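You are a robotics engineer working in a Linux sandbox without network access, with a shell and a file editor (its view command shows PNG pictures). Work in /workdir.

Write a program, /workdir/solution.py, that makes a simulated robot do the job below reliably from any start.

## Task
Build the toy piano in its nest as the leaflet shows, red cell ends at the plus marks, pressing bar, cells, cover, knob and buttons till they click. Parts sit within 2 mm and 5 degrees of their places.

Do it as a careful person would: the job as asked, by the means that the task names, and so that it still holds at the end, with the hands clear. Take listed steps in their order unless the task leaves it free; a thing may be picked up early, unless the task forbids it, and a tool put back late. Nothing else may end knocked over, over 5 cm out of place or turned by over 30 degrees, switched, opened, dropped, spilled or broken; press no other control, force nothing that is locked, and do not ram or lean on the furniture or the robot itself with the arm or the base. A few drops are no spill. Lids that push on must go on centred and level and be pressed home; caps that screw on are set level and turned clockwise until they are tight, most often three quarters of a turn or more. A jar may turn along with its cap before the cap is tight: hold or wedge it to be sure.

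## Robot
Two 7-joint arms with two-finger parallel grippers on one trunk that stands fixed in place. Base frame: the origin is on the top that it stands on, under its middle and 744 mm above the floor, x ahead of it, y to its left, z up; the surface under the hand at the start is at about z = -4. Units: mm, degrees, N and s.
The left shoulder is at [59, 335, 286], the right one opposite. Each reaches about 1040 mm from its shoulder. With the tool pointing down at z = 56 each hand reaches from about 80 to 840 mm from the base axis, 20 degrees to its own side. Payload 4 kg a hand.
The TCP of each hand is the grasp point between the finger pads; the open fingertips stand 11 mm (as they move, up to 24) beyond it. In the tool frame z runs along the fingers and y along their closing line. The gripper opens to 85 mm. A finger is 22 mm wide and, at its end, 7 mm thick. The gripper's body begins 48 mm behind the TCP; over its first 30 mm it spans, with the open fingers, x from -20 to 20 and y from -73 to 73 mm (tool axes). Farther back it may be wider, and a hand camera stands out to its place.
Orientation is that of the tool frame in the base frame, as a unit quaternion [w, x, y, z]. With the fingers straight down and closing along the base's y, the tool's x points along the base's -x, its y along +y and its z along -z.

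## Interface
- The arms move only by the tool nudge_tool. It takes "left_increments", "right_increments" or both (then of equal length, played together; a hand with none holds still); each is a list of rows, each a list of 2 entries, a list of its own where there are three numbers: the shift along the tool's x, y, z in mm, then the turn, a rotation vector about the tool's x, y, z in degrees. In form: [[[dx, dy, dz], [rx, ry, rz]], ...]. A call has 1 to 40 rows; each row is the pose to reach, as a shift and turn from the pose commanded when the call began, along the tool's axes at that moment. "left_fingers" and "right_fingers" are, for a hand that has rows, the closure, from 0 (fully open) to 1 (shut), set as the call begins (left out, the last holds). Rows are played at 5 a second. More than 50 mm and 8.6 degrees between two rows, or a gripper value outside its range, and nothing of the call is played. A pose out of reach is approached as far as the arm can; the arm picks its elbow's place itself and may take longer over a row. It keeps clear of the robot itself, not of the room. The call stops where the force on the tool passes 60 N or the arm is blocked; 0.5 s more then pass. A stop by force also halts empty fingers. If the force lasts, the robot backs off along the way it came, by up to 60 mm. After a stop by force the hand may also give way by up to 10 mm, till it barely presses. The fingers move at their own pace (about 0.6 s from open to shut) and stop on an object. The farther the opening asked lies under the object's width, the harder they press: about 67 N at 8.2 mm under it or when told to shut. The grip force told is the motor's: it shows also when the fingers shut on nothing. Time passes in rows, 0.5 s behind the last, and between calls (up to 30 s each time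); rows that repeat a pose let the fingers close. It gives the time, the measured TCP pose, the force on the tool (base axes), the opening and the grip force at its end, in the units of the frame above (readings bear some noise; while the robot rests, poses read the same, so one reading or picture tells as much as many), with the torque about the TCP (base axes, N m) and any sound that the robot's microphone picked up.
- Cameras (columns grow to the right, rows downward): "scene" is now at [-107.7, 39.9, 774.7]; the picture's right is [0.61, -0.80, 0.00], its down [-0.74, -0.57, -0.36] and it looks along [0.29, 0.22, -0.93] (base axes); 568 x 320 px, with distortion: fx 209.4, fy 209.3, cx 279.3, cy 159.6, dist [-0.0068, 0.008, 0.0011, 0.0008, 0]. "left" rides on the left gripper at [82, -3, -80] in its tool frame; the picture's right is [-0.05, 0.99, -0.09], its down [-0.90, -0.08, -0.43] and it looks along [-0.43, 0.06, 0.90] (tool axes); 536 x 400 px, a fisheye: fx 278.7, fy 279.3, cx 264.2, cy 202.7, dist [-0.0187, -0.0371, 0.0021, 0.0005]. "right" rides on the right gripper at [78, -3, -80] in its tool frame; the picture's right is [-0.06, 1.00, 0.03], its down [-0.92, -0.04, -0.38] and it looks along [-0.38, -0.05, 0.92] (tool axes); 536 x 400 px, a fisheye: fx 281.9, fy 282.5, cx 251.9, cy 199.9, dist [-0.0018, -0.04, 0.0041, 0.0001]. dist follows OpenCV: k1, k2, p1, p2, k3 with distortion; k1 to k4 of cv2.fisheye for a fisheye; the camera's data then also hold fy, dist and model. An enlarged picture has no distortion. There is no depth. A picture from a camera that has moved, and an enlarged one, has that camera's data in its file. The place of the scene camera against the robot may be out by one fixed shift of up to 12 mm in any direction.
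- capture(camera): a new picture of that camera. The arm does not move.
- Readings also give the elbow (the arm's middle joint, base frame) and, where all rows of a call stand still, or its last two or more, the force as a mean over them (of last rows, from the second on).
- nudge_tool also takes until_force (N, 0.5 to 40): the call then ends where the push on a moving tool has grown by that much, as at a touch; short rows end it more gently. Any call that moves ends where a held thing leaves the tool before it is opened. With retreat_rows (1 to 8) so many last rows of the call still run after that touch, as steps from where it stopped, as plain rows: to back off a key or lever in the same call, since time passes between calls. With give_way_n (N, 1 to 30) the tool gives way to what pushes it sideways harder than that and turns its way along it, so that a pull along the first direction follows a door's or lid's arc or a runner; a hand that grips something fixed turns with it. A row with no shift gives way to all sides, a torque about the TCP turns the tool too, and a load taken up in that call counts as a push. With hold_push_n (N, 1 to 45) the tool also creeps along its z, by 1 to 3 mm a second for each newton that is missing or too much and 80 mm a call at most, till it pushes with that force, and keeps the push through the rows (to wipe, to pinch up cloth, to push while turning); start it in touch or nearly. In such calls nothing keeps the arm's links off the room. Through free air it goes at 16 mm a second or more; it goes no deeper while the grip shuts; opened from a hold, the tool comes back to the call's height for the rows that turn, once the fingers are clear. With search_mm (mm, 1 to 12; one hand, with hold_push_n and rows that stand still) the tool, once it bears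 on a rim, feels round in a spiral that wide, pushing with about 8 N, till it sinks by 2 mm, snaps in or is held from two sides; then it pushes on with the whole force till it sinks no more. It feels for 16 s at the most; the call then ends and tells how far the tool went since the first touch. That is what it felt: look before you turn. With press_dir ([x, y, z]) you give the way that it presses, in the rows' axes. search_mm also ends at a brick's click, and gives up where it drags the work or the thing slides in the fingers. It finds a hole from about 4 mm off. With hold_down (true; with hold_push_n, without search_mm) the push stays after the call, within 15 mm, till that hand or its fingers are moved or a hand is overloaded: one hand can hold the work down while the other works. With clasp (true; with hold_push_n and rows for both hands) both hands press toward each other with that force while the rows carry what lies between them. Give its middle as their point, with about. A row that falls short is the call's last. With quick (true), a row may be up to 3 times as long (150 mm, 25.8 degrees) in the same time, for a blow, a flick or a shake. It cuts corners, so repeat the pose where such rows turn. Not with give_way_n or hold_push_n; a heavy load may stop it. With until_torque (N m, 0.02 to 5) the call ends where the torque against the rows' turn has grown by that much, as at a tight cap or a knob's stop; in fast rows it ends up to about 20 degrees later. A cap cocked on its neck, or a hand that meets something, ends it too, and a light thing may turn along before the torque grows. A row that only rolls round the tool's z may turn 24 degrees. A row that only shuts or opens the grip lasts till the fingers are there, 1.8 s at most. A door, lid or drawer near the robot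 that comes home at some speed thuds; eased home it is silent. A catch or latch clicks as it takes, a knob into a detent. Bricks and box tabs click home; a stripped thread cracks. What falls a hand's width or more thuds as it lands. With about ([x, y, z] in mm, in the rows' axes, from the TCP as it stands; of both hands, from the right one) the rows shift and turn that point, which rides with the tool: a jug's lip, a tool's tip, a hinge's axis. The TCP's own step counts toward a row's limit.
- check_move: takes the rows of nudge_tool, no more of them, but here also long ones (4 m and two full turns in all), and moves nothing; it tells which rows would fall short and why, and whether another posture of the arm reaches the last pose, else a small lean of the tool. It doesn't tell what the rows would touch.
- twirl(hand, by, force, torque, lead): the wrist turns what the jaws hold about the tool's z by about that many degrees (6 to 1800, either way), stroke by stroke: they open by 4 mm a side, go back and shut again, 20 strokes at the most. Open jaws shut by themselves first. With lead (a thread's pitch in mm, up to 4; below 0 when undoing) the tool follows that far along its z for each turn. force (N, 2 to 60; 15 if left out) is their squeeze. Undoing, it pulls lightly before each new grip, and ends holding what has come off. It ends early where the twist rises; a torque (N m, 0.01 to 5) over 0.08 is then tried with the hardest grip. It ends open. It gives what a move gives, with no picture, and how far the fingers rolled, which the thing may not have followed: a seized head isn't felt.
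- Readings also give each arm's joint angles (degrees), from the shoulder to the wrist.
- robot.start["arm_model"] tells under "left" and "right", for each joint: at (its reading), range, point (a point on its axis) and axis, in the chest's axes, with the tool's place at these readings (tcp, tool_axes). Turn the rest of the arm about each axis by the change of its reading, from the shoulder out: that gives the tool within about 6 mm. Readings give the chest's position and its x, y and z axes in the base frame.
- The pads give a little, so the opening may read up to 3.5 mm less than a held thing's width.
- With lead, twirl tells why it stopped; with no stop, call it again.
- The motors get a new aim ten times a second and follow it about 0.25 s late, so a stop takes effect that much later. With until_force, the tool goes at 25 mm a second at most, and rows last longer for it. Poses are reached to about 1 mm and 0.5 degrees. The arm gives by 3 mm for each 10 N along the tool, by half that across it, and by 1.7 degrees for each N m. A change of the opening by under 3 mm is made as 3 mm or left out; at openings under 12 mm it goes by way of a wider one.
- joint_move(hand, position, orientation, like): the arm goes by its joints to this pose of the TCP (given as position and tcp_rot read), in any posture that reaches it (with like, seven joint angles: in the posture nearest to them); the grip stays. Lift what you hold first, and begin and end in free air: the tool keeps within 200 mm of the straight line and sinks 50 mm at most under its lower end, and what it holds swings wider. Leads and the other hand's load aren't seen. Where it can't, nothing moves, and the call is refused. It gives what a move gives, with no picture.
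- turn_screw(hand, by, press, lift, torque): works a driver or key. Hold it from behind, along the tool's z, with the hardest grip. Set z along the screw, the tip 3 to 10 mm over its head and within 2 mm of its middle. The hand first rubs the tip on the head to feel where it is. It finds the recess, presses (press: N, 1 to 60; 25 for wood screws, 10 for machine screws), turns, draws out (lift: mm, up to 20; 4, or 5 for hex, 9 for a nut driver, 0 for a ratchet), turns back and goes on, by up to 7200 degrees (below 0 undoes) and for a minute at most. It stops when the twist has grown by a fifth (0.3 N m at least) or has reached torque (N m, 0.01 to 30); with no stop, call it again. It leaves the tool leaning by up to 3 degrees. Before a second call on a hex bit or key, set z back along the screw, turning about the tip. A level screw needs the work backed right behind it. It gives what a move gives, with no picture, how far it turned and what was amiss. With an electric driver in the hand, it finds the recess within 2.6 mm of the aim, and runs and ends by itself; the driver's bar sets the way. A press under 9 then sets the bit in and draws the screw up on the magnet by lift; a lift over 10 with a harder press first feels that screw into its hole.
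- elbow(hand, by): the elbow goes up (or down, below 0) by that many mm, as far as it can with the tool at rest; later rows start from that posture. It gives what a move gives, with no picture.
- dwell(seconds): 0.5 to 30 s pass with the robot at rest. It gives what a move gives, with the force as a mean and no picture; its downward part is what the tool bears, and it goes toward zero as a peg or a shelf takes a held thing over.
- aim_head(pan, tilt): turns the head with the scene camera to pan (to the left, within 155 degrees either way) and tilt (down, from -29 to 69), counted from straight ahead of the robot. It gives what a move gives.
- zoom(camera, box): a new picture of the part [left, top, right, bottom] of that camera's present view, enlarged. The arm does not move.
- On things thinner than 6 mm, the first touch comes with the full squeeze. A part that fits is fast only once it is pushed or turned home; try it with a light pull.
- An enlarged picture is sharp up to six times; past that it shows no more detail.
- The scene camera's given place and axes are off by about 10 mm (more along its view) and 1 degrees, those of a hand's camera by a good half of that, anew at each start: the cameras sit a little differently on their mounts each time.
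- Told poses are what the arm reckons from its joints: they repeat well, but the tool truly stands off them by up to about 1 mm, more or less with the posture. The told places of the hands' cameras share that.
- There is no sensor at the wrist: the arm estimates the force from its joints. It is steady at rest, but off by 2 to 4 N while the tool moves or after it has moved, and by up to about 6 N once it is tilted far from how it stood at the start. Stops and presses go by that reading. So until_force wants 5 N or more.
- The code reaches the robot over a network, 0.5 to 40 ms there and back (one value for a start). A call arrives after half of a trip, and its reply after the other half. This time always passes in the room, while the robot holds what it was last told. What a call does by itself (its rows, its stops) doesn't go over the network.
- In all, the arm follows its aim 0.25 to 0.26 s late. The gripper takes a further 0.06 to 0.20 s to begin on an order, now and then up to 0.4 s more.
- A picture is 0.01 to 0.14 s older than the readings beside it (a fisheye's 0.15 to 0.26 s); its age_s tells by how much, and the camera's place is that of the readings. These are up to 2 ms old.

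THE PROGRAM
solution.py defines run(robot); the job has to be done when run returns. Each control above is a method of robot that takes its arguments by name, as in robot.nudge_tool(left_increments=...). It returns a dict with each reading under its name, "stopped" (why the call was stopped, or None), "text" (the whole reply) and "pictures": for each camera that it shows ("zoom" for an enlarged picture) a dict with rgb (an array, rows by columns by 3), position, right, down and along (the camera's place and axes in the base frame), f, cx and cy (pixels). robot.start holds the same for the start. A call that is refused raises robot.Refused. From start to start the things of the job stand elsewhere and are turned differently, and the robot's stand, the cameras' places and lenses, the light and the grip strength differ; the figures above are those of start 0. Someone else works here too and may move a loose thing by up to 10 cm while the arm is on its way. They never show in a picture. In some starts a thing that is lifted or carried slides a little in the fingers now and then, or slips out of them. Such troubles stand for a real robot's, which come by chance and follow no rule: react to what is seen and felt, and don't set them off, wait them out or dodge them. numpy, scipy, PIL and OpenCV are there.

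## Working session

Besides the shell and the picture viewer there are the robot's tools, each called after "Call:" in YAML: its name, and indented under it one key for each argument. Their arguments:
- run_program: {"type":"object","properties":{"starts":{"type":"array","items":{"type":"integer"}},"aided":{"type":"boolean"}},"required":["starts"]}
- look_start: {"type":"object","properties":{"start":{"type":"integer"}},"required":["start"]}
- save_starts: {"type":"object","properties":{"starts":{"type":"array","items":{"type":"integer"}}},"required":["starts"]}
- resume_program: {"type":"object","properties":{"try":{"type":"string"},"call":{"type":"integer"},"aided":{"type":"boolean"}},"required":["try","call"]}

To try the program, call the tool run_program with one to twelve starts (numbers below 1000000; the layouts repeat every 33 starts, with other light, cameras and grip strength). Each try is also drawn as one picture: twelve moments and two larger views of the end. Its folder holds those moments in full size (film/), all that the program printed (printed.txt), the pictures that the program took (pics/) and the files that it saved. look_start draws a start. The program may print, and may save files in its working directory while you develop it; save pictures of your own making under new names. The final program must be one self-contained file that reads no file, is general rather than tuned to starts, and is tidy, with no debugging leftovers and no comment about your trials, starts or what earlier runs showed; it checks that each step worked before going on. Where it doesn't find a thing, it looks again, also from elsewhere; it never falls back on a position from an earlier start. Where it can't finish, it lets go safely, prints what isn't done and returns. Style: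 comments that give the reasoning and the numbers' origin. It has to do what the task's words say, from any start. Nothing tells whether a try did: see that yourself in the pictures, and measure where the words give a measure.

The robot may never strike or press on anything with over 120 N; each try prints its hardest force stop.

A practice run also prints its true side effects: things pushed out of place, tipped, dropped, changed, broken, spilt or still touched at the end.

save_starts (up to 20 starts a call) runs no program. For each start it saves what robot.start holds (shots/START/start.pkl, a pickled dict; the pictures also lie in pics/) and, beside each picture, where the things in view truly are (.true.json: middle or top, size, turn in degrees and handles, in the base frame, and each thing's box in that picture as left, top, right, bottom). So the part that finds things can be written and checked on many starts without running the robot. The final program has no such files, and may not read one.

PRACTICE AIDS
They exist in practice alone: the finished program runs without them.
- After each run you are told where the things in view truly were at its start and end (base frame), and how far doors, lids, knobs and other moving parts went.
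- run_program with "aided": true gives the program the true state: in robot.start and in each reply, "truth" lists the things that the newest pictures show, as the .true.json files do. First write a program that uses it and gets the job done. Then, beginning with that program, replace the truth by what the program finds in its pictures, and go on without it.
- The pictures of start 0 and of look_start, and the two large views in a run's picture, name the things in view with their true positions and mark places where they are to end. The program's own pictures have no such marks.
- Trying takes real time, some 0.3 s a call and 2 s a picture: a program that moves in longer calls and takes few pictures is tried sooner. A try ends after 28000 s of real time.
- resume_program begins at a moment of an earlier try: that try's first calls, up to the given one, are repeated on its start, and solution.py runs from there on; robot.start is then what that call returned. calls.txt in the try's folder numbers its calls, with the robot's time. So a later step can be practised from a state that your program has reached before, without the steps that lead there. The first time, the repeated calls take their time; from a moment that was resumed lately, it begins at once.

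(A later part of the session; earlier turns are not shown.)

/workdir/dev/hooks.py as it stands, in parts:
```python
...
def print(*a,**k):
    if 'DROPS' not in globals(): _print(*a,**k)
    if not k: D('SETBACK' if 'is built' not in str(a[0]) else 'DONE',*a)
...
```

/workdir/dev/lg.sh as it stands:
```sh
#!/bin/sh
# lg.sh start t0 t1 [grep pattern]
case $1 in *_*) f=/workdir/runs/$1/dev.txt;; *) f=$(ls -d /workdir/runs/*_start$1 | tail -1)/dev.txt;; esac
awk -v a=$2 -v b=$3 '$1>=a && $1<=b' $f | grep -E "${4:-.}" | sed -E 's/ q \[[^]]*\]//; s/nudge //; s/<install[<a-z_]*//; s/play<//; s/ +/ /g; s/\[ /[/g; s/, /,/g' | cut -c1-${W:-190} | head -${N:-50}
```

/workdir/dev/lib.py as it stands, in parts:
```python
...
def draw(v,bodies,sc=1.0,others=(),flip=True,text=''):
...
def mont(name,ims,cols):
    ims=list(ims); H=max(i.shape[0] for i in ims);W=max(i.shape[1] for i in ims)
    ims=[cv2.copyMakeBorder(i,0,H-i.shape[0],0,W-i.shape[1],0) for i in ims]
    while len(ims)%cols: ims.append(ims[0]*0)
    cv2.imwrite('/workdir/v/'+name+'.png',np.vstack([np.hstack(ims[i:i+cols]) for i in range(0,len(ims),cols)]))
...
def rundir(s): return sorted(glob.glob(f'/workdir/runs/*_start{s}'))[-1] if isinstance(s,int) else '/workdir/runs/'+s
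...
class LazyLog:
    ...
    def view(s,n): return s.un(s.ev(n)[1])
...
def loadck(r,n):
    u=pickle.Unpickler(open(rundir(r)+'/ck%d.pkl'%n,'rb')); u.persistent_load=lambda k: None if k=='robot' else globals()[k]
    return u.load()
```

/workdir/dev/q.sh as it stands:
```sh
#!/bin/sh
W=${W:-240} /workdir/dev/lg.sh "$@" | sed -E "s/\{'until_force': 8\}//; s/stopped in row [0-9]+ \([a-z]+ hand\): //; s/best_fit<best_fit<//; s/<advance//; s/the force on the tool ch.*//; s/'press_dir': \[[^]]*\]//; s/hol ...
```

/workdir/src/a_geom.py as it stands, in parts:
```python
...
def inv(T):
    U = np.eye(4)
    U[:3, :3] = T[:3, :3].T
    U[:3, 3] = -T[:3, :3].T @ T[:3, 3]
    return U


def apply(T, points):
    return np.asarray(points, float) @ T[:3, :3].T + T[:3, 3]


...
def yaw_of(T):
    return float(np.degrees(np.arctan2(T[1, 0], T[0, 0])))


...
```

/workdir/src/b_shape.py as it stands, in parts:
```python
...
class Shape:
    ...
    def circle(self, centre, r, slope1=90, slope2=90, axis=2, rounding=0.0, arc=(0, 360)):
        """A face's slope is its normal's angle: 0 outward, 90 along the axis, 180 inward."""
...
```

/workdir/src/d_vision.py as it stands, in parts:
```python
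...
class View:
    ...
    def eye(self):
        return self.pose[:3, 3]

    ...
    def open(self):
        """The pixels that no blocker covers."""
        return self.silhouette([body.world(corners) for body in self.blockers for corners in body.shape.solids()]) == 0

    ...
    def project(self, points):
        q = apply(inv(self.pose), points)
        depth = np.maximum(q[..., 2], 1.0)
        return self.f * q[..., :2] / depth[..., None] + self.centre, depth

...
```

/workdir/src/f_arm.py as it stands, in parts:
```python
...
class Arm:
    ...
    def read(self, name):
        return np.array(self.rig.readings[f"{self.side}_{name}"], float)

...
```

Call:
run_program:
  starts: [200,201,202,203,204,205,206,207,208,209,210]
  aided: true

```text
start 200: the program ran to its end; ended at 1454 s after 785 calls; force stops 0; side effects: none; picture: runs/033_start200/film.png
truly, at the start (base frame, mm): contact board middle [419.0, -106.0, 10.0], turned -86.0 degrees; dome strip middle [473.0, -110.0, 11.0], turned -94.0 degrees; red piano key middle [222.0, 404.0, 3.0], turned 110.0 degrees; orange piano key middle [333.0, 257.0, 6.0], turned 100.0 degrees; yellow piano key middle [268.0, 195.0, 6.0], turned 106.0 degrees; green piano key middle [431.0, 260.0, 6.0], turned 8.0 degrees; teal piano key middle [344.0, 131.0, 6.0], turned -109.0 degrees; blue piano key middle [587.0, 209.0, 3.0], turned 154.0 degrees; purple piano key middle [396.0, 380.0, 6.0], turned -79.0 degrees; pink piano key middle [182.0, 128.0, 3.0], turned 23.0 degrees; large speaker middle [445.0, -556.0, 2.0], turned 63.0 degrees; key bar middle [512.0, -128.0, 13.0], turned 79.0 degrees; dry cell middle [358.0, -311.0, 12.0], turned 87.0 degrees; dry cell middle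 [353.0, -397.0, 12.0], turned 87.0 degrees; dry cell middle [276.0, -543.0, 3.0], turned -38.0 degrees; piano cover middle [182.0, -415.0, 19.0], turned -97.0 degrees
truly, at the end (base frame, mm): contact board middle [233.0, -92.0, 9.0], turned 86.0 degrees; dome strip middle [233.0, -92.0, 15.0], turned 86.0 degrees; red piano key middle [268.0, 1.0, 26.0], turned -94.0 degrees; orange piano key middle [265.0, -26.0, 26.0], turned -95.0 degrees; yellow piano key middle [263.0, -53.0, 26.0], turned -94.0 degrees; green piano key middle [261.0, -81.0, 26.0], turned -94.0 degrees; teal piano key middle [259.0, -108.0, 26.0], turned -94.0 degrees; blue piano key middle [257.0, -135.0, 26.0], turned -94.0 degrees; purple piano key middle [255.0, -163.0, 26.0], turned -94.0 degrees; pink piano key middle [253.0, -190.0, 26.0], turned -95.0 degrees; large speaker middle [348.0, -7.0, 13.0], turned 147.0 degrees; key bar middle [303.0, -97.0, 36.0], turned 86.0 degrees; dry cell middle [346.0, -65.0, 17.0], turned -94.0 degrees; dry cell middle [342.0, -118.0, 18.0], turned -94.0 degrees; piano cover middle [323.0, -99.0, 45.0], turned -94.0 degrees; volume knob middle [324.0, -191.0, 52.0], turned 65.0 degrees
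contact board: it slipped out of the fingers
contact board: it is not where it was thought to be
cell 1: it does not lie as it was seen
cell 1: it is not where it was thought to be
cell 3: it slipped out of the fingers
red button: it slipped out of the fingers
The piano is built.

start 201: the program ran to its end; ended at 1191 s after 682 calls; force stops 0; side effects: none; picture: runs/033_start201/film.png
truly, at the start (base frame, mm): contact board middle [443.0, -94.0, 11.0], turned 100.0 degrees; dome strip middle [492.0, -82.0, 12.0], turned -79.0 degrees; red piano key middle [503.0, 311.0, 4.0], turned 1.0 degrees; orange piano key middle [323.0, 430.0, 4.0], turned -96.0 degrees; yellow piano key middle [374.0, 244.0, 8.0], turned 101.0 degrees; green piano key middle [232.0, 186.0, 8.0], turned 81.0 degrees; teal piano key middle [425.0, 151.0, 8.0], turned 49.0 degrees; blue piano key middle [555.0, 235.0, 4.0], turned 97.0 degrees; purple piano key middle [363.0, 324.0, 8.0], turned 64.0 degrees; pink piano key middle [316.0, 122.0, 8.0], turned -91.0 degrees; large speaker middle [646.0, -389.0, 3.0], turned -147.0 degrees; key bar middle [555.0, -75.0, 9.0], turned 97.0 degrees; dry cell middle [449.0, -302.0, 10.0], turned 108.0 degrees; dry cell middle [461.0, -435.0, 10.0], turned 19.0 degrees; dry cell middle [494.0, -514.0, 10.0], turned -152.0 degrees; piano cover middle [244.0, -470.0, 21.0], turned 114.0 degrees
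truly, at the end (base frame, mm): contact board middle [253.0, -128.0, 11.0], turned -79.0 degrees; dome strip middle [253.0, -128.0, 17.0], turned 101.0 degrees; red piano key middle [262.0, -24.0, 28.0], turned -79.0 degrees; orange piano key middle [267.0, -52.0, 28.0], turned -79.0 degrees; yellow piano key middle [272.0, -81.0, 28.0], turned -79.0 degrees; green piano key middle [278.0, -108.0, 28.0], turned -79.0 degrees; teal piano key middle [283.0, -136.0, 28.0], turned -79.0 degrees; blue piano key middle [288.0, -165.0, 28.0], turned -79.0 degrees; purple piano key middle [295.0, -193.0, 28.0], turned -79.0 degrees; pink piano key middle [300.0, -221.0, 28.0], turned -79.0 degrees; large speaker middle [345.0, -10.0, 14.0], turned 178.0 degrees; key bar middle [325.0, -114.0, 38.0], turned 101.0 degrees; dry cell middle [359.0, -70.0, 20.0], turned -78.0 degrees; dry cell middle [370.0, -124.0, 19.0], turned -79.0 degrees; dry cell middle [381.0, -178.0, 19.0], turned -79.0 degrees; piano cover middle [345.0, -110.0, 48.0], turned -79.0 degrees
red key: it does not lie as it was seen
The piano is built.

start 202: the program ran to its end; ended at 1005 s after 595 calls; force stops 0; side effects: none; picture: runs/033_start202/film.png
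truly, at the start (base frame, mm): contact board middle [486.0, 157.0, 13.0], turned 76.0 degrees; dome strip middle [533.0, 146.0, 14.0], turned -100.0 degrees; red piano key middle [662.0, 422.0, 6.0], turned -80.0 degrees; orange piano key middle [529.0, 673.0, 6.0], turned 103.0 degrees; yellow piano key middle [475.0, 387.0, 10.0], turned 67.0 degrees; green piano key middle [493.0, 430.0, 10.0], turned -123.0 degrees; teal piano key middle [224.0, 319.0, 6.0], turned -23.0 degrees; blue piano key middle [429.0, 578.0, 10.0], turned 56.0 degrees; purple piano key middle [375.0, 385.0, 10.0], turned -120.0 degrees; pink piano key middle [433.0, 508.0, 10.0], turned -105.0 degrees; large speaker middle [290.0, -22.0, 5.0], turned 96.0 degrees; key bar middle [578.0, 115.0, 16.0], turned 72.0 degrees; dry cell middle [451.0, -138.0, 12.0], turned 40.0 degrees; dry cell middle [347.0, -140.0, 6.0], turned 7.0 degrees; dry cell middle [338.0, -273.0, 12.0], turned -51.0 degrees; piano cover middle [148.0, -119.0, 23.0], turned -90.0 degrees
truly, at the end (base frame, mm): contact board middle [293.0, 189.0, 13.0], turned 80.0 degrees; dome strip middle [293.0, 190.0, 19.0], turned -100.0 degrees; red piano key middle [339.0, 283.0, 30.0], turned -101.0 degrees; orange piano key middle [334.0, 255.0, 30.0], turned -101.0 degrees; yellow piano key middle [328.0, 227.0, 30.0], turned -100.0 degrees; green piano key middle [324.0, 199.0, 30.0], turned -101.0 degrees; teal piano key middle [318.0, 171.0, 30.0], turned -100.0 degrees; blue piano key middle [313.0, 142.0, 30.0], turned -101.0 degrees; purple piano key middle [308.0, 114.0, 30.0], turned -101.0 degrees; pink piano key middle [303.0, 86.0, 30.0], turned -100.0 degrees; large speaker middle [421.0, 265.0, 17.0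], turned 56.0 degrees; key bar middle [365.0, 176.0, 41.0], turned 80.0 degrees; dry cell middle [413.0, 205.0, 21.0], turned -101.0 degrees; dry cell middle [403.0, 151.0, 21.0], turned -100.0 degrees; piano cover middle [385.0, 173.0, 50.0], turned -100.0 degrees; volume knob middle [376.0, 76.0, 57.0], turned 34.0 degrees
orange key: it does not lie as it was seen
The piano is built.

start 203: the program ran to its end; ended at 1197 s after 667 calls; force stops 0; side effects: none; picture: runs/033_start203/film.png
truly, at the start (base frame, mm): contact board middle [510.0, 309.0, 13.0], turned 74.0 degrees; dome strip middle [560.0, 297.0, 14.0], turned -105.0 degrees; red piano key middle [569.0, 519.0, 10.0], turned -132.0 degrees; orange piano key middle [188.0, 508.0, 6.0], turned 152.0 degrees; yellow piano key middle [721.0, 536.0, 6.0], turned -155.0 degrees; green piano key middle [552.0, 795.0, 6.0], turned 70.0 degrees; teal piano key middle [408.0, 576.0, 10.0], turned 179.0 degrees; blue piano key middle [568.0, 627.0, 10.0], turned 64.0 degrees; purple piano key middle [467.0, 726.0, 10.0], turned 146.0 degrees; pink piano key middle [622.0, 682.0, 10.0], turned -122.0 degrees; large speaker middle [259.0, -29.0, 5.0], turned 126.0 degrees; key bar middle [611.0, 300.0, 16.0], turned 75.0 degrees; dry cell middle [429.0, 122.0, 11.0], turned -88.0 degrees; dry cell middle [312.0, 104.0, 6.0], turned 76.0 degrees; dry cell middle [363.0, -35.0, 11.0], turned 93.0 degrees; piano cover middle [173.0, 90.0, 21.0], turned -102.0 degrees
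truly, at the end (base frame, mm): contact board middle [338.0, 360.0, 12.0], turned -105.0 degrees; dome strip middle [337.0, 360.0, 17.0], turned -105.0 degrees; red piano key middle [386.0, 443.0, 28.0], turned -104.0 degrees; orange piano key middle [380.0, 418.0, 28.0], turned -104.0 degrees; yellow piano key middle [373.0, 392.0, 28.0], turned -105.0 degrees; green piano key middle [366.0, 366.0, 28.0], turned -104.0 degrees; teal piano key middle [360.0, 340.0, 28.0], turned -105.0 degrees; blue piano key middle [353.0, 314.0, 28.0], turned -105.0 degrees; purple piano key middle [346.0, 289.0, 28.0], turned -105.0 degrees; pink piano key middle [340.0, 263.0, 28.0], turned -104.0 degrees; large speaker middle [462.0, 422.0, 15.0], turned 114.0 degrees; key bar middle [403.0, 343.0, 38.0], turned -104.0 degrees; dry cell middle [450.0, 366.0, 20.0], turned -105.0 degrees; dry cell middle [437.0, 316.0, 20.0], turned -104.0 degrees; dry cell middle [424.0, 267.0, 20.0], turned -104.0 degrees; piano cover middle [422.0, 338.0, 46.0], turned -104.0 degrees
contact board: it slipped out of the fingers
dome strip: it slipped out of the fingers
dome strip: it slipped out of the fingers
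red key: it does not lie as it was seen
red key: it is not where it was thought to be
The piano is built.

start 204: the program ran to its end; ended at 668 s after 363 calls; force stops 0; side effects: none; picture: runs/033_start204/film.png
truly, at the start (base frame, mm): contact board middle [441.0, -63.0, 8.0], turned -96.0 degrees; dome strip middle [488.0, -67.0, 9.0], turned -92.0 degrees; red piano key middle [382.0, 457.0, 1.0], turned 73.0 degrees; orange piano key middle [307.0, 205.0, 6.0], turned 70.0 degrees; yellow piano key middle [306.0, 315.0, 6.0], turned -115.0 degrees; green piano key middle [588.0, 211.0, 1.0], turned 113.0 degrees; teal piano key middle [160.0, 485.0, 1.0], turned -84.0 degrees; blue piano key middle [430.0, 164.0, 6.0], turned -129.0 degrees; purple piano key middle [54.0, 186.0, 1.0], turned -18.0 degrees; pink piano key middle [77.0, 32.0, 1.0], turned 2.0 degrees; large speaker middle [429.0, -454.0, 7.0], turned 59.0 degrees; key bar middle [532.0, -85.0, 11.0], turned -87.0 degrees; dry cell middle [400.0, -281.0, 12.0], turned -93.0 degrees; dry cell middle [432.0, -347.0, 8.0], turned 178.0 degrees; dry cell middle [382.0, -497.0, 8.0], turned -168.0 degrees; piano cover middle [188.0, -371.0, 18.0], turned -91.0 degrees
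truly, at the end (base frame, mm): contact board middle [244.0, -59.0, 8.0], turned 88.0 degrees; dome strip middle [244.0, -60.0, 15.0], turned 88.0 degrees; red piano key middle [276.0, 40.0, 26.0], turned -92.0 degrees; orange piano key middle [275.0, 11.0, 26.0], turned -92.0 degrees; yellow piano key middle [274.0, -17.0, 26.0], turned -92.0 degrees; green piano key middle [273.0, -46.0, 26.0], turned -92.0 degrees; teal piano key middle [272.0, -75.0, 26.0], turned -92.0 degrees; blue piano key middle [271.0, -104.0, 26.0], turned -92.0 degrees; purple piano key middle [54.0, 187.0, 1.0], turned -18.0 degrees; pink piano key middle [77.0, 32.0, 1.0], turned 2.0 degrees; large speaker middle [429.0, -454.0, 7.0], turned 59.0 degrees; key bar middle [532.0, -85.0, 11.0], turned -87.0 degrees; dry cell middle [400.0, -281.0, 12.0], turned -93.0 degrees; dry cell middle [432.0, -347.0, 8.0], turned 178.0 degrees; dry cell middle [382.0, -497.0, 8.0], turned -168.0 degrees; piano cover middle [188.0, -371.0, 18.0], turned -91.0 degrees
contact board: it slipped out of the fingers
purple key: it slipped out of the fingers
purple key: the right hand has no free way
purple key: the right hand has no free way
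purple key: the right hand has no free way
purple key: the right hand has no free way
purple key: the right hand has no free way
purple key: the right hand has no free way
purple key: the right hand has no free way
purple key: the right hand has no free way
purple key: the right hand has no free way
purple key: the right hand has no free way
purple key: the right hand has no free way
purple key: the right hand has no free way
purple key: the right hand has no free way
purple key: the right hand has no free way
purple key: the right hand has no free way
Stopped, as the purple key could not be fitted. Not fitted: purple key, pink key, key bar, speaker, cell 1, cell 2, cell 3, cover, purple knob, red button, yellow button, green button.

start 205: the program ran to its end; ended at 1093 s after 638 calls; force stops 0; side effects: none; picture: runs/033_start205/film.png
truly, at the start (base frame, mm): contact board middle [489.0, 164.0, 5.0], turned 74.0 degrees; dome strip middle [532.0, 154.0, 6.0], turned -103.0 degrees; red piano key middle [560.0, 387.0, 2.0], turned -74.0 degrees; orange piano key middle [581.0, 490.0, 2.0], turned 74.0 degrees; yellow piano key middle [397.0, 471.0, 2.0], turned -105.0 degrees; green piano key middle [581.0, 438.0, 2.0], turned 80.0 degrees; teal piano key middle [428.0, 683.0, -2.0], turned -135.0 degrees; blue piano key middle [614.0, 681.0, -2.0], turned 80.0 degrees; purple piano key middle [719.0, 387.0, -2.0], turned -69.0 degrees; pink piano key middle [412.0, 549.0, 2.0], turned -114.0 degrees; large speaker middle [289.0, -256.0, -3.0], turned 168.0 degrees; key bar middle [571.0, 153.0, 8.0], turned 71.0 degrees; dry cell middle [401.0, -51.0, 7.0], turned -100.0 degrees; dry cell middle [387.0, -133.0, 7.0],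 turned -100.0 degrees; dry cell middle [372.0, -215.0, 7.0], turned -100.0 degrees; piano cover middle [171.0, -116.0, 13.0], turned -105.0 degrees
truly, at the end (base frame, mm): contact board middle [299.0, 208.0, 4.0], turned 76.0 degrees; dome strip middle [300.0, 208.0, 9.0], turned -104.0 degrees; red piano key middle [346.0, 292.0, 20.0], turned -102.0 degrees; orange piano key middle [340.0, 266.0, 20.0], turned -103.0 degrees; yellow piano key middle [334.0, 240.0, 20.0], turned -103.0 degrees; green piano key middle [328.0, 215.0, 20.0], turned -103.0 degrees; teal piano key middle [322.0, 189.0, 20.0], turned -103.0 degrees; blue piano key middle [316.0, 164.0, 20.0], turned -103.0 degrees; purple piano key middle [309.0, 138.0, 20.0], turned -103.0 degrees; pink piano key middle [303.0, 112.0, 20.0], turned -103.0 degrees; key bar middle [366.0, 192.0, 30.0], turned 77.0 degrees; dry cell middle [411.0, 217.0, 12.0], turned -103.0 degrees; dry cell middle [388.0, 117.0, 12.0], turned -103.0 degrees; dry cell middle [399.0, 167.0, 13.0], turned -103.0 degrees; piano cover middle [384.0, 188.0, 38.0], turned -103.0 degrees; volume knob middle [371.0, 100.0, 45.0], turned -85.0 degrees
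green key: it does not lie as it was seen
The piano is built.

start 206: the program ran to its end; ended at 1411 s after 742 calls; force stops 0; side effects: none; picture: runs/033_start206/film.png
truly, at the start (base frame, mm): contact board middle [441.0, 345.0, 5.0], turned 81.0 degrees; dome strip middle [493.0, 350.0, 6.0], turned -88.0 degrees; red piano key middle [408.0, 712.0, 2.0], turned 3.0 degrees; orange piano key middle [144.0, 751.0, -2.0], turned -165.0 degrees; yellow piano key middle [567.0, 634.0, -2.0], turned 177.0 degrees; green piano key middle [422.0, 876.0, -2.0], turned -87.0 degrees; teal piano key middle [301.0, 679.0, 2.0], turned -86.0 degrees; blue piano key middle [312.0, 621.0, 2.0], turned -75.0 degrees; purple piano key middle [165.0, 560.0, -2.0], turned -16.0 degrees; pink piano key middle [429.0, 598.0, 2.0], turned -38.0 degrees; large speaker middle [497.0, -114.0, 1.0], turned 176.0 degrees; key bar middle [548.0, 346.0, 8.0], turned 91.0 degrees; dry cell middle [419.0, 179.0, -2.0], turned 131.0 degrees; dry cell middle [429.0, 26.0, 4.0], turned 45.0 degrees; dry cell middle [427.0, -117.0, 4.0], turned -43.0 degrees; piano cover middle [165.0, 31.0, 14.0], turned -83.0 degrees
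truly, at the end (base frame, mm): contact board middle [252.0, 342.0, 4.0], turned 92.0 degrees; dome strip middle [252.0, 342.0, 10.0], turned -88.0 degrees; red piano key middle [276.0, 439.0, 21.0], turned -88.0 degrees; orange piano key middle [277.0, 412.0, 21.0], turned -88.0 degrees; yellow piano key middle [278.0, 384.0, 21.0], turned -88.0 degrees; green piano key middle [279.0, 357.0, 21.0], turned -88.0 degrees; teal piano key middle [280.0, 329.0, 21.0], turned -88.0 degrees; blue piano key middle [281.0, 302.0, 21.0], turned -89.0 degrees; purple piano key middle [282.0, 275.0, 21.0], turned -88.0 degrees; pink piano key middle [283.0, 247.0, 21.0], turned -88.0 degrees; large speaker middle [358.0, 440.0, 8.0], turned 116.0 degrees; key bar middle [323.0, 345.0, 31.0], turned 92.0 degrees; dry cell middle [365.0, 276.0, 13.0], turned -88.0 degrees; dry cell middle [362.0, 381.0, 13.0], turned -88.0 degrees; dry cell middle [363.0, 328.0, 12.0], turned -88.0 degrees; piano cover middle [342.0, 345.0, 40.0], turned -88.0 degrees
contact board: it slipped out of the fingers
contact board: it slipped out of the fingers
contact board: it is not where it was thought to be
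The piano is built.

start 207: the program ran to its end; ended at 1204 s after 677 calls; force stops 0; side effects: none; picture: runs/033_start207/film.png
truly, at the start (base frame, mm): contact board middle [423.0, 242.0, 14.0], turned -95.0 degrees; dome strip middle [474.0, 249.0, 16.0], turned -88.0 degrees; red piano key middle [77.0, 537.0, 7.0], turned 18.0 degrees; orange piano key middle [249.0, 537.0, 11.0], turned 123.0 degrees; yellow piano key middle [356.0, 645.0, 11.0], turned -33.0 degrees; green piano key middle [271.0, 452.0, 11.0], turned -68.0 degrees; teal piano key middle [261.0, 639.0, 11.0], turned -118.0 degrees; blue piano key middle [530.0, 540.0, 7.0], turned 148.0 degrees; purple piano key middle [371.0, 486.0, 11.0], turned -130.0 degrees; pink piano key middle [238.0, 755.0, 7.0], turned -64.0 degrees; large speaker middle [584.0, -106.0, 6.0], turned -81.0 degrees; key bar middle [506.0, 228.0, 17.0], turned 93.0 degrees; dry cell middle [379.0, 24.0, 17.0], turned -85.0 degrees; dry cell middle [366.0, -15.0, 13.0], turned 14.0 degrees; dry cell middle [395.0, -153.0, 17.0], turned -85.0 degrees; piano cover middle [171.0, -73.0, 23.0], turned -95.0 degrees
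truly, at the end (base frame, mm): contact board middle [232.0, 239.0, 14.0], turned -88.0 degrees; dome strip middle [232.0, 239.0, 19.0], turned -88.0 degrees; red piano key middle [256.0, 339.0, 31.0], turned -88.0 degrees; orange piano key middle [257.0, 311.0, 31.0], turned -87.0 degrees; yellow piano key middle [258.0, 283.0, 31.0], turned -87.0 degrees; green piano key middle [259.0, 255.0, 31.0], turned -87.0 degrees; teal piano key middle [260.0, 226.0, 31.0], turned -87.0 degrees; blue piano key middle [261.0, 198.0, 31.0], turned -87.0 degrees; purple piano key middle [262.0, 170.0, 31.0], turned -87.0 degrees; pink piano key middle [263.0, 142.0, 31.0], turned -87.0 degrees; large speaker middle [339.0, 340.0, 17.0], turned -71.0 degrees; key bar middle [304.0, 242.0, 41.0], turned 92.0 degrees; dry cell middle [346.0, 226.0, 22.0], turned -88.0 degrees; dry cell middle [348.0, 172.0, 22.0], turned -88.0 degrees; piano cover middle [324.0, 243.0, 50.0], turned -88.0 degrees; volume knob middle [336.0, 149.0, 57.0], turned -84.0 degrees
The piano is built.

start 208: the program ran to its end; ended at 1113 s after 649 calls; force stops 0; side effects: none; picture: runs/033_start208/film.png
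truly, at the start (base frame, mm): contact board middle [467.0, 197.0, 7.0], turned 84.0 degrees; dome strip middle [520.0, 191.0, 8.0], turned -98.0 degrees; red piano key middle [347.0, 537.0, 3.0], turned -89.0 degrees; orange piano key middle [516.0, 440.0, 3.0], turned 66.0 degrees; yellow piano key middle [351.0, 613.0, 3.0], turned -124.0 degrees; green piano key middle [533.0, 599.0, 3.0], turned -129.0 degrees; teal piano key middle [656.0, 457.0, -1.0], turned -4.0 degrees; blue piano key middle [156.0, 379.0, -1.0], turned 17.0 degrees; purple piano key middle [658.0, 678.0, -1.0], turned 80.0 degrees; pink piano key middle [248.0, 622.0, -1.0], turned -15.0 degrees; large speaker middle [497.0, -200.0, -1.0], turned -128.0 degrees; key bar middle [557.0, 197.0, 10.0], turned 85.0 degrees; dry cell middle [382.0, 29.0, -1.0], turned -89.0 degrees; dry cell middle [382.0, -66.0, 5.0], turned -24.0 degrees; dry cell middle [393.0, -248.0, 5.0], turned -139.0 degrees; piano cover middle [199.0, -72.0, 15.0], turned -123.0 degrees
truly, at the end (base frame, mm): contact board middle [283.0, 222.0, 6.0], turned 82.0 degrees; dome strip middle [283.0, 223.0, 11.0], turned -98.0 degrees; red piano key middle [321.0, 311.0, 22.0], turned -98.0 degrees; orange piano key middle [318.0, 285.0, 22.0], turned -98.0 degrees; yellow piano key middle [314.0, 258.0, 22.0], turned -98.0 degrees; green piano key middle [311.0, 232.0, 22.0], turned -98.0 degrees; teal piano key middle [307.0, 206.0, 22.0], turned -98.0 degrees; blue piano key middle [304.0, 180.0, 22.0], turned -98.0 degrees; purple piano key middle [300.0, 153.0, 22.0], turned -97.0 degrees; pink piano key middle [297.0, 127.0, 22.0], turned -98.0 degrees; large speaker middle [399.0, 298.0, 9.0], turned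 -136.0 degrees; key bar middle [351.0, 213.0, 31.0], turned -98.0 degrees; dry cell middle [380.0, 141.0, 14.0], turned -97.0 degrees; dry cell middle [387.0, 191.0, 13.0], turned -97.0 degrees; dry cell middle [394.0, 242.0, 14.0], turned -97.0 degrees; piano cover middle [369.0, 211.0, 40.0], turned -98.0 degrees
The piano is built.

start 209: the program ran to its end; ended at 1326 s after 721 calls; force stops 0; side effects: none; picture: runs/033_start209/film.png
truly, at the start (base frame, mm): contact board middle [427.0, 327.0, 10.0], turned 92.0 degrees; dome strip middle [476.0, 325.0, 11.0], turned -87.0 degrees; red piano key middle [364.0, 689.0, 6.0], turned -80.0 degrees; orange piano key middle [414.0, 534.0, 6.0], turned 81.0 degrees; yellow piano key middle [279.0, 577.0, 6.0], turned 137.0 degrees; green piano key middle [259.0, 820.0, 2.0], turned 95.0 degrees; teal piano key middle [356.0, 747.0, 6.0], turned 82.0 degrees; blue piano key middle [233.0, 714.0, 6.0], turned 122.0 degrees; purple piano key middle [536.0, 591.0, 2.0], turned -81.0 degrees; pink piano key middle [73.0, 616.0, 2.0], turned 61.0 degrees; large speaker middle [591.0, -39.0, 1.0], turned -100.0 degrees; key bar middle [511.0, 322.0, 13.0], turned -83.0 degrees; dry cell middle [338.0, 91.0, 2.0], turned 112.0 degrees; dry cell middle [378.0, 15.0, 11.0], turned -101.0 degrees; dry cell middle [408.0, -134.0, 6.0], turned 94.0 degrees; piano cover middle [157.0, -12.0, 18.0], turned -85.0 degrees
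truly, at the end (base frame, mm): contact board middle [234.0, 312.0, 8.0], turned 93.0 degrees; dome strip middle [235.0, 312.0, 14.0], turned -87.0 degrees; red piano key middle [257.0, 409.0, 25.0], turned -86.0 degrees; orange piano key middle [258.0, 382.0, 25.0], turned -86.0 degrees; yellow piano key middle [260.0, 355.0, 25.0], turned -86.0 degrees; green piano key middle [261.0, 327.0, 25.0], turned -87.0 degrees; teal piano key middle [263.0, 300.0, 25.0], turned -87.0 degrees; blue piano key middle [264.0, 272.0, 25.0], turned -87.0 degrees; purple piano key middle [266.0, 245.0, 25.0], turned -86.0 degrees; pink piano key middle [268.0, 218.0, 25.0], turned -86.0 degrees; large speaker middle [338.0, 412.0, 12.0], turned -95.0 degrees; key bar middle [305.0, 316.0, 35.0], turned -87.0 degrees; dry cell middle [346.0, 301.0, 16.0], turned -86.0 degrees; dry cell middle [343.0, 354.0, 16.0], turned -87.0 degrees; dry cell middle [349.0, 248.0, 17.0], turned -87.0 degrees; piano cover middle [325.0, 317.0, 43.0], turned -87.0 degrees
The piano is built.

start 210: the program ran to its end; ended at 1551 s after 802 calls; force stops 0; side effects: none; picture: runs/033_start210/film.png
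truly, at the start (base frame, mm): contact board middle [360.0, 306.0, 6.0], turned -76.0 degrees; dome strip middle [416.0, 312.0, 8.0], turned -85.0 degrees; red piano key middle [296.0, 616.0, 2.0], turned 104.0 degrees; orange piano key middle [179.0, 689.0, 2.0], turned 92.0 degrees; yellow piano key middle [314.0, 512.0, 2.0], turned -97.0 degrees; green piano key middle [310.0, 684.0, 2.0], turned -73.0 degrees; teal piano key middle [189.0, 577.0, 2.0], turned 159.0 degrees; blue piano key middle [485.0, 626.0, -1.0], turned -66.0 degrees; purple piano key middle [192.0, 488.0, 2.0], turned -111.0 degrees; pink piano key middle [39.0, 497.0, -1.0], turned -27.0 degrees; large speaker middle [500.0, -142.0, 2.0], turned -107.0 degrees; key bar middle [447.0, 312.0, 9.0], turned 94.0 degrees; dry cell middle [372.0, 128.0, -1.0], turned 6.0 degrees; dry cell middle [383.0, 12.0, 5.0], turned 3.0 degrees; dry cell middle [390.0, -140.0, 5.0], turned -82.0 degrees; piano cover middle [149.0, -63.0, 15.0], turned 82.0 degrees
truly, at the end (base frame, mm): contact board middle [174.0, 291.0, 5.0], turned -85.0 degrees; dome strip middle [174.0, 292.0, 11.0], turned -85.0 degrees; red piano key middle [193.0, 390.0, 22.0], turned -85.0 degrees; orange piano key middle [196.0, 362.0, 22.0], turned -85.0 degrees; yellow piano key middle [198.0, 335.0, 22.0], turned -85.0 degrees; green piano key middle [201.0, 307.0, 22.0], turned -85.0 degrees; teal piano key middle [203.0, 280.0, 22.0], turned -85.0 degrees; blue piano key middle [205.0, 253.0, 22.0], turned -86.0 degrees; purple piano key middle [207.0, 225.0, 22.0], turned -85.0 degrees; pink piano key middle [210.0, 197.0, 22.0], turned -85.0 degrees; large speaker middle [275.0, 395.0, 9.0], turned 1.0 degrees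; key bar middle [245.0, 297.0, 32.0], turned 95.0 degrees; dry cell middle [292.0, 230.0, 14.0], turned -85.0 degrees; dry cell middle [287.0, 283.0, 14.0], turned -85.0 degrees; dry cell middle [283.0, 336.0, 14.0], turned -85.0 degrees; piano cover middle [265.0, 299.0, 41.0], turned -85.0 degrees
speaker: the left hand met something on its way
yellow button: it slipped out of the fingers
The piano is built.
```

```bash
cd /workdir && grep -n "purple" runs/033_start204/dev.txt | grep -v spot | head -8 | cut -c1-200; T=$(grep "PLAN purple" runs/033_start204/dev.txt | head -1 | awk '{print int($1)}'); W=230 dev/q.sh 033_start204 $((T-12)) 670 'c[0-9]|SETB' | head -20; grep PARTS runs/033_start204/dev.txt | cut -c1-20,330-
```

```text
107: 175.1 PARTS ['contact board', 'dome strip', 'red key', 'orange key', 'yellow key', 'green key', 'teal key', 'blue key', 'purple key', 'pink key', 'key bar', 'speaker', 'cell 1', 'cell 2', 'cell 3
552: 574.7 TRY ck312 purple key 
566: 602.1 PLAN purple key [ 54.09 187.34   1.4 ] tilt 2 right Grip [  0 -22] 8.1 270 0 20 
577: 616.2 SETBACK purple key: it slipped out of the fingers
580: 618.9 TRY ck331 purple key astray
583: 624.1 SETBACK purple key: the right hand has no free way
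584: 624.1 TRY ck333 purple key astray
587: 626.5 SETBACK purple key: the right hand has no free way
 590.6 c317 r fly<travel<look_from 16 p [498.6,-527.6,246.9] F [-0.3,1.3,-0.1] o 84.8 0.1 
 595.1 c318 r fly<travel<look_from 16 p [448.3,-9.6,174.6] F [0.2,2.0,-1.4] o 84.8 0.0 
 599.4 c319 r fly<travel<look_from 15 p [122.0,186.0,125.3] F [-1.6,0.1,-2.5] o 84.8 0.1 
 601.0 c320 elbow r travel<look_from<inspect 0 p [122.5,186.4,125.5] F [-0.2,2.3,-3.2] o 84.8 0.1 {'right hand out of reach,approached as far as the arm can': 'row 1'}
 602.1 c321 r move<fly<travel 3 p [124.6,187.3,124.4] F [0.6,2.9,-3.2] o 84.8 0.0 
 607.9 c323 r fly<travel<take 20 p [63.3,208.8,71.2] F [-0.5,1.4,-0.4] o 16.8 0.1 
 609.9 c324 r move<feel<take 7  p [62.8,208.8,48.0] F [0.1,2.5,0.8] o 16.8 0.0 
 611.5 c326 r move<feel<take 5  p [61.6,208.2,37.6] F [-1.2,1.5,-0.2] o 16.8 0.0 
 613.5 c327 r move<feel<take 7  p [61.8,208.5,24.4] F [-1.0,-1.4,-1.5] o 16.8 0.1 
 615.0 c328 r grip<close_on<take 3 p [61.8,208.5,24.5] F [-1.6,-1.3,-0.2] o 8.3 97.1 
 616.2 c329 r fly<travel<insert 17 p [61.6,209.1,64.8] F [-1.9,1.0,-2.6] o 0.0 77.6 STOP the held thing left the tool; the commanded pose is now the measured one {'stopped in row 4 (right hand)': 'th
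 616.2 SETBACK purple key: it slipped out of the fingers
 617.5 c330 r grip<release<let_go 3 p [61.8,209.2,64.7] F [-2.2,0.8,-2.9] o 12.8 0.1 
 618.9 c331 r release<let_go 4 p [61.9,208.9,89.7] F [-1.1,-0.1,-1.5] o 12.8 0.0 
 624.1 c332 r fly<travel<look_from 20 p [167.1,147.6,91.3] F [0.5,3.6,-4.0] o 85.1 0.1 
 624.1 SETBACK purple key: the right hand has no free way
 626.5 c334 r fly<travel<look_from 7 p [167.3,146.5,91.3] F [-0.7,3.3,-4.6] o 85.1 0.0 
 626.5 SETBACK purple key: the right hand has no free way
 629.1 c336 r fly<travel<look_from 7 p [167.5,146.5,91.0] F [0.2,1.3,-4.0] o 85.1 0.1 
 629.1 SETBACK purple key: the right hand has no free way
 175.1 PARTS ['conta91.85090624935535
```

```bash
cd /workdir && T=$(grep "met something on its way" runs/033_start210/dev.txt | head -1 | awk '{print int($1)}'); W=330 dev/q.sh 033_start210 $((T-22)) $((T+14)) 'c[0-9]|SETB|PLAN' | head -20; grep PARTS runs/033_start210/dev.txt | cut -c1-20,330-
```

```text
 959.3 c493 l fly<travel<take 19 p [405.1,250.7,135.9] F [-0.5,-1.0,2.2] o 46.8 0.1 
 963.6 c494 l fly<travel<take 19 p [495.7,-136.1,75.4] F [0.3,0.3,1.8] o 46.8 0.0 
 965.8 c495 l move<feel<take 8  p [498.0,-138.0,49.8] F [0.1,-0.7,0.8] o 46.8 0.1 
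 971.7 c497 l move<feel<take 26  p [508.4,-142.0,35.6] F [-1.1,-2.3,1.3] o 46.8 0.2 
 973.4 c498 l move<feel<take 6  p [508.1,-141.8,25.4] F [1.1,-1.0,1.2] o 46.8 0.0 
 974.7 c499 l grip<close_on<take 3 p [508.1,-141.8,25.5] F [1.4,-1.1,1.4] o 38.5 33.1 
 976.7 c500 l fly<travel<insert 19 p [498.0,-137.6,58.8] F [0.4,-1.3,0.1] o 38.5 33.0 STOP the arm was blocked; the commanded pose is now the measured one {'the left forearm leant on something,up to 42 N': '','stopped in row 7 (left hand)': 'the arm was blocked; the commanded pose is now the measure
 976.7 SETBACK speaker: the left hand met something on its way
 980.1 c501 l fly<travel<set_aside 12 p [490.0,-178.8,91.7] F [0.4,0.2,1.6] o 38.5 33.0 {'the left forearm leant on something,up to 32 N': ''}
 982.8 c502 l fly<travel<set_aside 11 p [482.9,-223.7,85.2] F [0.5,-0.2,1.2] o 38.5 32.9 
 985.9 c503 l move<feel<set_aside 13  p [482.9,-223.8,34.1] F [1.1,1.0,2.3] o 38.5 32.8 
 988.6 c504 l move<feel<set_aside 12  p [483.3,-224.6,23.0] F [-1.1,0.7,2.3] o 38.5 33.3 STOP 
 989.9 c505 l grip<release<set_aside 3 p [483.3,-224.6,23.0] F [-1.0,0.6,1.9] o 46.3 0.0 
 156.6 PARTS ['conta.06699949289731
```

```bash
cd /workdir && grep -E " c(49[3-9]|50[0-2]) " runs/033_start210/dev.txt | sed -E 's/.* (c[0-9]+) .* q (\[[^]]*\]).*/\1 \2/'; grep -E "PLAN speaker" runs/033_start210/dev.txt | cut -c1-150; grep -E " c[0-9]+ nudge r" runs/033_start210/dev.txt | awk '$1<976' | tail -1 | cut -c1-220; grep -c "leant on" runs/03[0-3]_*/dev.txt | grep -v ":0"; ls runs/033_start210/film
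```

```text
c493 [-6, 20, -14, 121, -6, 37, 114]
c494 [36, 54, -12, 66, -1, 55, 94]
c495 [36, 57, -12, 66, -1, 52, 95]
c497 [33, 75, -16, 30, -6, 87, 96]
c498 [33, 76, -16, 30, -6, 87, 96]
c499 [33, 77, -16, 30, -6, 87, 96]
c500 [34, 75, -16, 27, -6, 93, 94]
c501 [46, 61, -2, 45, -6, 74, 34]
c502 [61, 56, 15, 59, -9, 54, -20]
 947.0 PLAN speaker [ 499.9  -141.86    3.65] tilt 6 left Grip [0 0] 39.6 0 13 39 
1011.5 PLAN speaker [ 486.21 -225.55   -4.08] tilt 4 left Grip [0 0] 39.6 0 20 46 
 953.9    c492 nudge r fly<park<travel 12  p [140.7, -782.1, 309.7] F [-0.8, -0.4, -1.1] o 85.3 0.1 q [-63, 22, 26, 81, -10, 80, 91]  
runs/031_start137/dev.txt:5
runs/033_start210/dev.txt:2
00_0s.png
01_48s.png
02_106s.png
03_157s.png
04_254s.png
05_358s.png
06_560s.png
07_778s.png
08_964s.png
09_1134s.png
10_1396s.png
11_1551s.png
```

View /workdir/runs/033_start210/film.png

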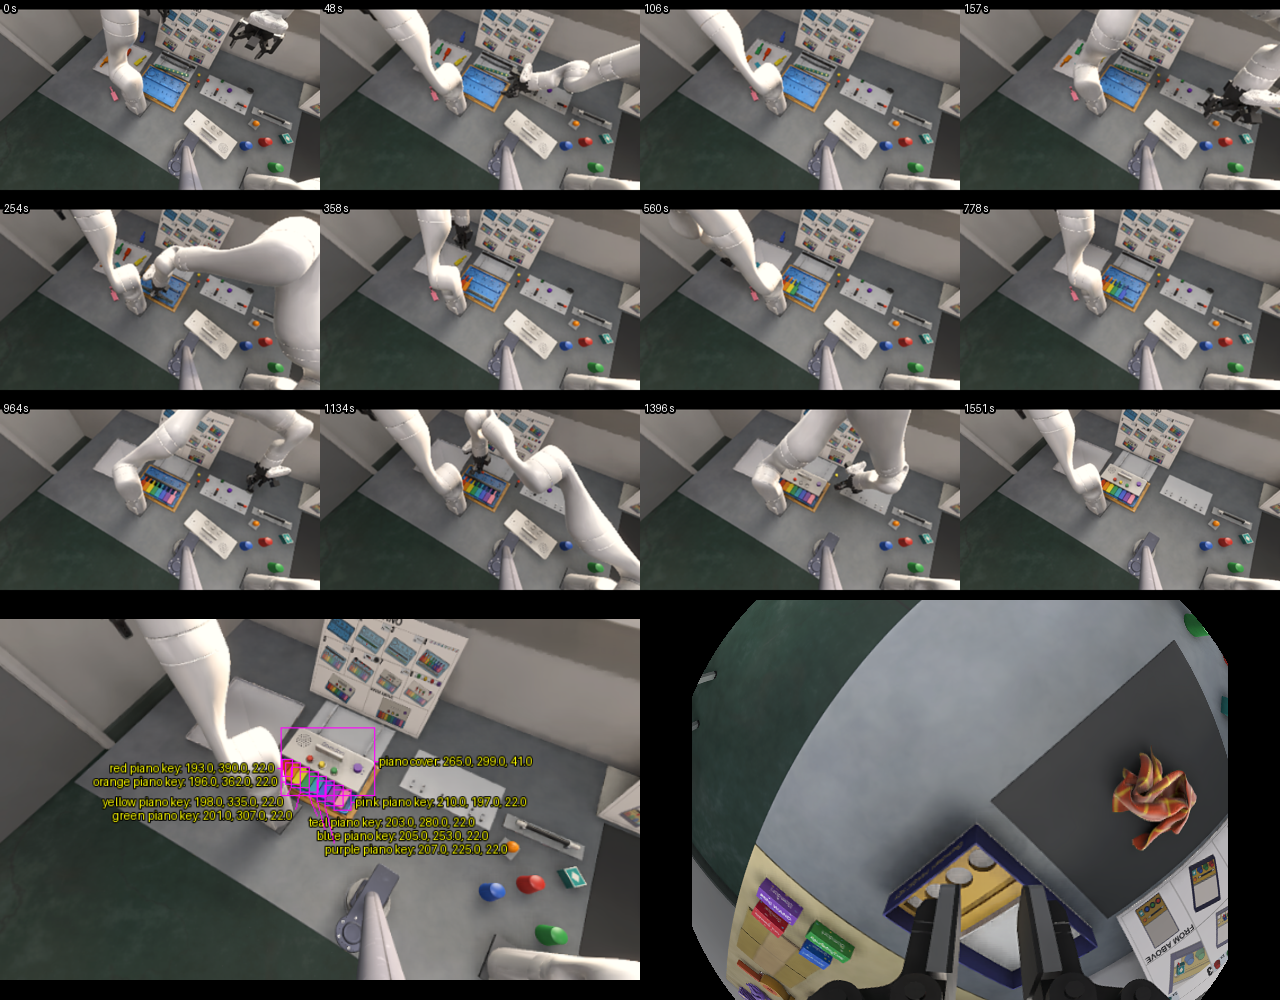

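```bash
cd /workdir && grep -E " view [0-9]+ .*(survey|look_about)" runs/033_start210/dev.txt | awk '{print $3}' | tr '\n' ' '; grep -E " view " runs/033_start210/dev.txt | awk '$1>935 && $1<1020 {print $1,$3,$4,$5}' | tr '\n' ';'; grep "leant on" runs/031_start137/dev.txt | cut -c1-260 | head -3; cat dev/lib.py | head -60
```

```text
10 11 12 13 14 15 16 17 18 19 947.0 136 right look_from<inspect<advance;965.8 137 left take<advance<install;1011.5 138 right look_from<inspect<advance; 450.6    c161 nudge r fly<hand_over<advance 15  p [458.2, -128.7, 185.5] F [-2.1, 1.7, -3.1] o 41.6 0.0 q [-10, 63, 5, 103, -72, 102, -100] STOP stopped in row 13 (right hand): the arm was blocked (hand on something outside); the commanded pose is now the mea
 452.1    c162 nudge r move<change_posture<fly 5  p [457.4, -128.5, 245.4] F [-3.5, 3.5, -2.4] o 41.6 0.0 q [-13, 55, 1, 106, -71, 100, -106]  {'the right wrist leant on something, up to 6 N': ''}
 455.2    c164 nudge r move<change_posture<fly 5  p [456.4, -123.7, 187.0] F [-2.8, 2.8, -2.1] o 41.6 0.1 q [-13, 64, 0, 103, -70, 98, -102]  {'the right wrist leant on something, up to 31 N': '', 'hardest press of base, trunk or arm so far': '31 N'}
import os,glob,pickle,sys,time,json
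exec(''.join(open(f).read() for f in sorted(glob.glob('/workdir/src/*.py'))))
np.set_printoptions(suppress=True,linewidth=170,precision=2)
def draw(v,bodies,sc=1.0,others=(),flip=True,text=''):
    im=cv2.resize(v.rgb[:,:,::-1],None,fx=sc,fy=sc,interpolation=cv2.INTER_CUBIC if sc>=1 else cv2.INTER_AREA)
    for b in bodies:
        e=visible_edges(b,v,others)
        if len(e.index)<1: continue
        find_edges(e,1); m,w=nearest_edges(e,np.zeros(len(e.uv)),.2)
        for u,k in zip(e.uv,w): cv2.circle(im,tuple(int(round(((x+.5)*sc-.5)*8)) for x in u),5,(0,255,0) if k>.15 else (0,0,255),-1,cv2.LINE_AA,3)
    if flip: im=im[::-1,::-1].copy()
    cv2.putText(im,text,(3,14),0,0.5,(0,255,255),1); return im
def mont(name,ims,cols):
    ims=list(ims); H=max(i.shape[0] for i in ims);W=max(i.shape[1] for i in ims)
    ims=[cv2.copyMakeBorder(i,0,H-i.shape[0],0,W-i.shape[1],0) for i in ims]
    while len(ims)%cols: ims.append(ims[0]*0)
    cv2.imwrite('/workdir/v/'+name+'.png',np.vstack([np.hstack(ims[i:i+cols]) for i in range(0,len(ims),cols)]))
def truth(s): return json.load(open(f'/workdir/shots/{s%33}/pics/000_scene.true.json'))['things']
SC=np.load('/workdir/dev/scales.npy')
def rundir(s): return sorted(glob.glob(f'/workdir/runs/*_start{s}'))[-1] if isinstance(s,int) else '/workdir/runs/'+s
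def loadlog(s):
    memo={}
    def un(o):
        if isinstance(o,dict):
            if '__c' not in o: return {k:un(v) for k,v in o.items()}
            if id(o) not in memo:
                d={k:un(v) for k,v in o.items() if k!='__c'}
                if o['__c']=='View':
                    x=View(dict(rgb=cv2.imdecode(np.frombuffer(d.pop('rgb'),np.uint8),1),f=d['f'],cx=d['centre'][0],cy=d['centre'][1]),d['pose'],d['blockers'])
                else: x=object.__new__(globals()[o['__c']])
                x.__dict__.update(d); memo[id(o)]=x
            return memo[id(o)]
        if isinstance(o,(list,tuple)): return [un(v) for v in o]
        return o
    raw=pickle.load(open(rundir(s)+'/log.pkl','rb')); return un(raw)
def views(L,who=''): return [e[1] for e in L if e[0]=='view' and who in e[1].who]
class LazyLog:
    def __init__(s,r): s.raw=pickle.load(open(rundir(r)+'/log.pkl','rb')); s.memo={}
    def un(s,o):
        if isinstance(o,dict):
            if '__c' not in o: return {k:s.un(v) for k,v in o.items()}
            if id(o) not in s.memo:
                d={k:s.un(v) for k,v in o.items() if k!='__c'}
                if o['__c']=='View': x=View(dict(rgb=cv2.imdecode(np.frombuffer(d.pop('rgb'),np.uint8),1),f=d['f'],cx=d['centre'][0],cy=d['centre'][1]),d['pose'],d['blockers'])
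                else: x=object.__new__(globals()[o['__c']])
                x.__dict__.update(d); s.memo[id(o)]=x
            return s.memo[id(o)]
        if isinstance(o,(list,tuple)): return [s.un(v) for v in o]
        return o
    def __getitem__(s,i): return s.un(s.raw[i])
    def ev(s,n): return [e for e in s.raw if e[0]=='view' and e[1]['n']==n][0]
    def view(s,n): return s.un(s.ev(n)[1])
    def truth(s,n,name=''): return [t for t in s.ev(n)[2] or [] if name in t['name']]
    def ns(s,who): return [e[1]['n'] for e in s.raw if e[0]=='view' and who in e[1]['who']]
    @property
    def base(s): return s.un([e for e in s.raw if e[0]=='base'][0][1])
def loadck(r,n):
    u=pickle.Unpickler(open(rundir(r)+'/ck%d.pkl'%n,'rb')); u.persistent_load=lambda k: None if k=='robot' else globals()[k]
    return u.load()
```

```bash
cd /workdir && cat > /tmp/t.py <<'EOF'
exec(open('/workdir/dev/lib.py').read())
r='033_start210'
L=LazyLog(r)
cks=sorted(int(os.path.basename(f)[2:-4]) for f in glob.glob(rundir(r)+'/ck*.pkl'))
job=loadck(r,[c for c in cks if c<495][-1])
print(job.room.leaflet[:3,3],yaw_of(job.room.leaflet))
a=job.arms[0]; print(a.upper,a.fore,a.hand,a.shoulder)
ims=[]
for n in range(10,20):
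    v=L.view(n); im=draw(v,[],0.6,text='%d %s'%(n,v.eye.round()),flip=False)
    for x in range(520,1000,20):
        for y,z in((0,0),(150,260)):
            uv,d=v.project(apply(job.room.leaflet,np.array([[x,y,z]],float)))
            if d[0]>0: cv2.circle(im,tuple(int(u*0.6) for u in uv[0]),2,(0,0,255) if z else (0,255,0),-1)
    if v.eye[1]<100: ims.append(im)
im=cv2.imread(rundir(r)+'/film/08_964s.png'); print(im.shape)
mont('a',ims,3)
cv2.imwrite('/workdir/v/b.png',cv2.resize(im,None,fx=1100/im.shape[1],fy=1100/im.shape[1],interpolation=cv2.INTER_CUBIC))
EOF
python3 /tmp/t.py
```

```text
[483.51 317.06  -8.58] -85.06699949289731
420.79775427157404 314.4087148919381 309.50046849722213 [ 60.1 329.9 285.8]
(400, 640, 3)
```

View /workdir/v/a.png

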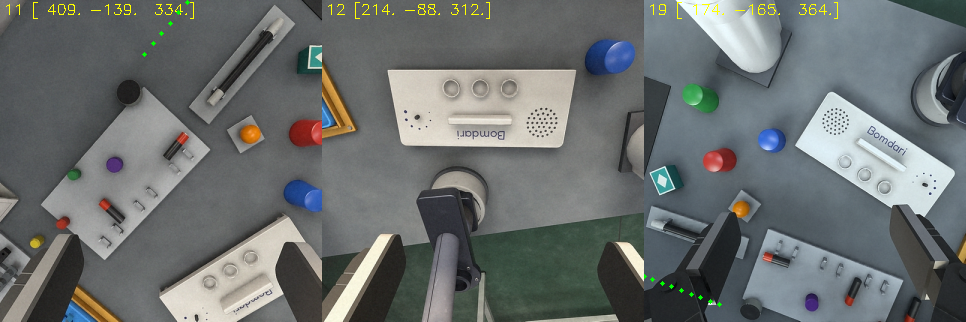

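```bash
cd /workdir && cat > /tmp/t.py <<'EOF'
exec(open('/workdir/dev/lib.py').read())
r='033_start210'
cks=sorted(int(os.path.basename(f)[2:-4]) for f in glob.glob(rundir(r)+'/ck*.pkl'))
job=loadck(r,[c for c in cks if c<495][-1])
m=job.rig.readings['arm_model']['left']
def fk(q):
    P=np.vstack([m['point'],m['tcp']]).astype(float); A=np.array(m['axis'],float)
    for i in range(7):
        R=Rotation.from_rotvec(np.radians(q[i]-m['at'][i])*A[i])
        P[i+1:]=R.apply(P[i+1:]-P[i])+P[i]; A[i+1:]=R.apply(A[i+1:]) if i<6 else A[i+1:]
    return P+job.rig.readings['chest position']
for q in ([33,77,-16,30,-6,87,96],[34,75,-16,27,-6,93,94]):
    P=fk(q); print(P[[3,5,7]].round(), apply(inv(job.room.leaflet),P[[3,5,7]]).round())
EOF
python3 /tmp/t.py
```

```text
[[ 407.  112.  382.]
 [ 630.  -93.  298.]
 [ 506. -139.   18.]] [[198. -94. 391.]
 [421. 111. 307.]
 [457. -17.  27.]]
[[ 400.  108.  396.]
 [ 628. -101.  338.]
 [ 499. -141.   59.]] [[ 202. -101.  405.]
 [ 429.  108.  347.]
 [ 457.  -24.   68.]]
```

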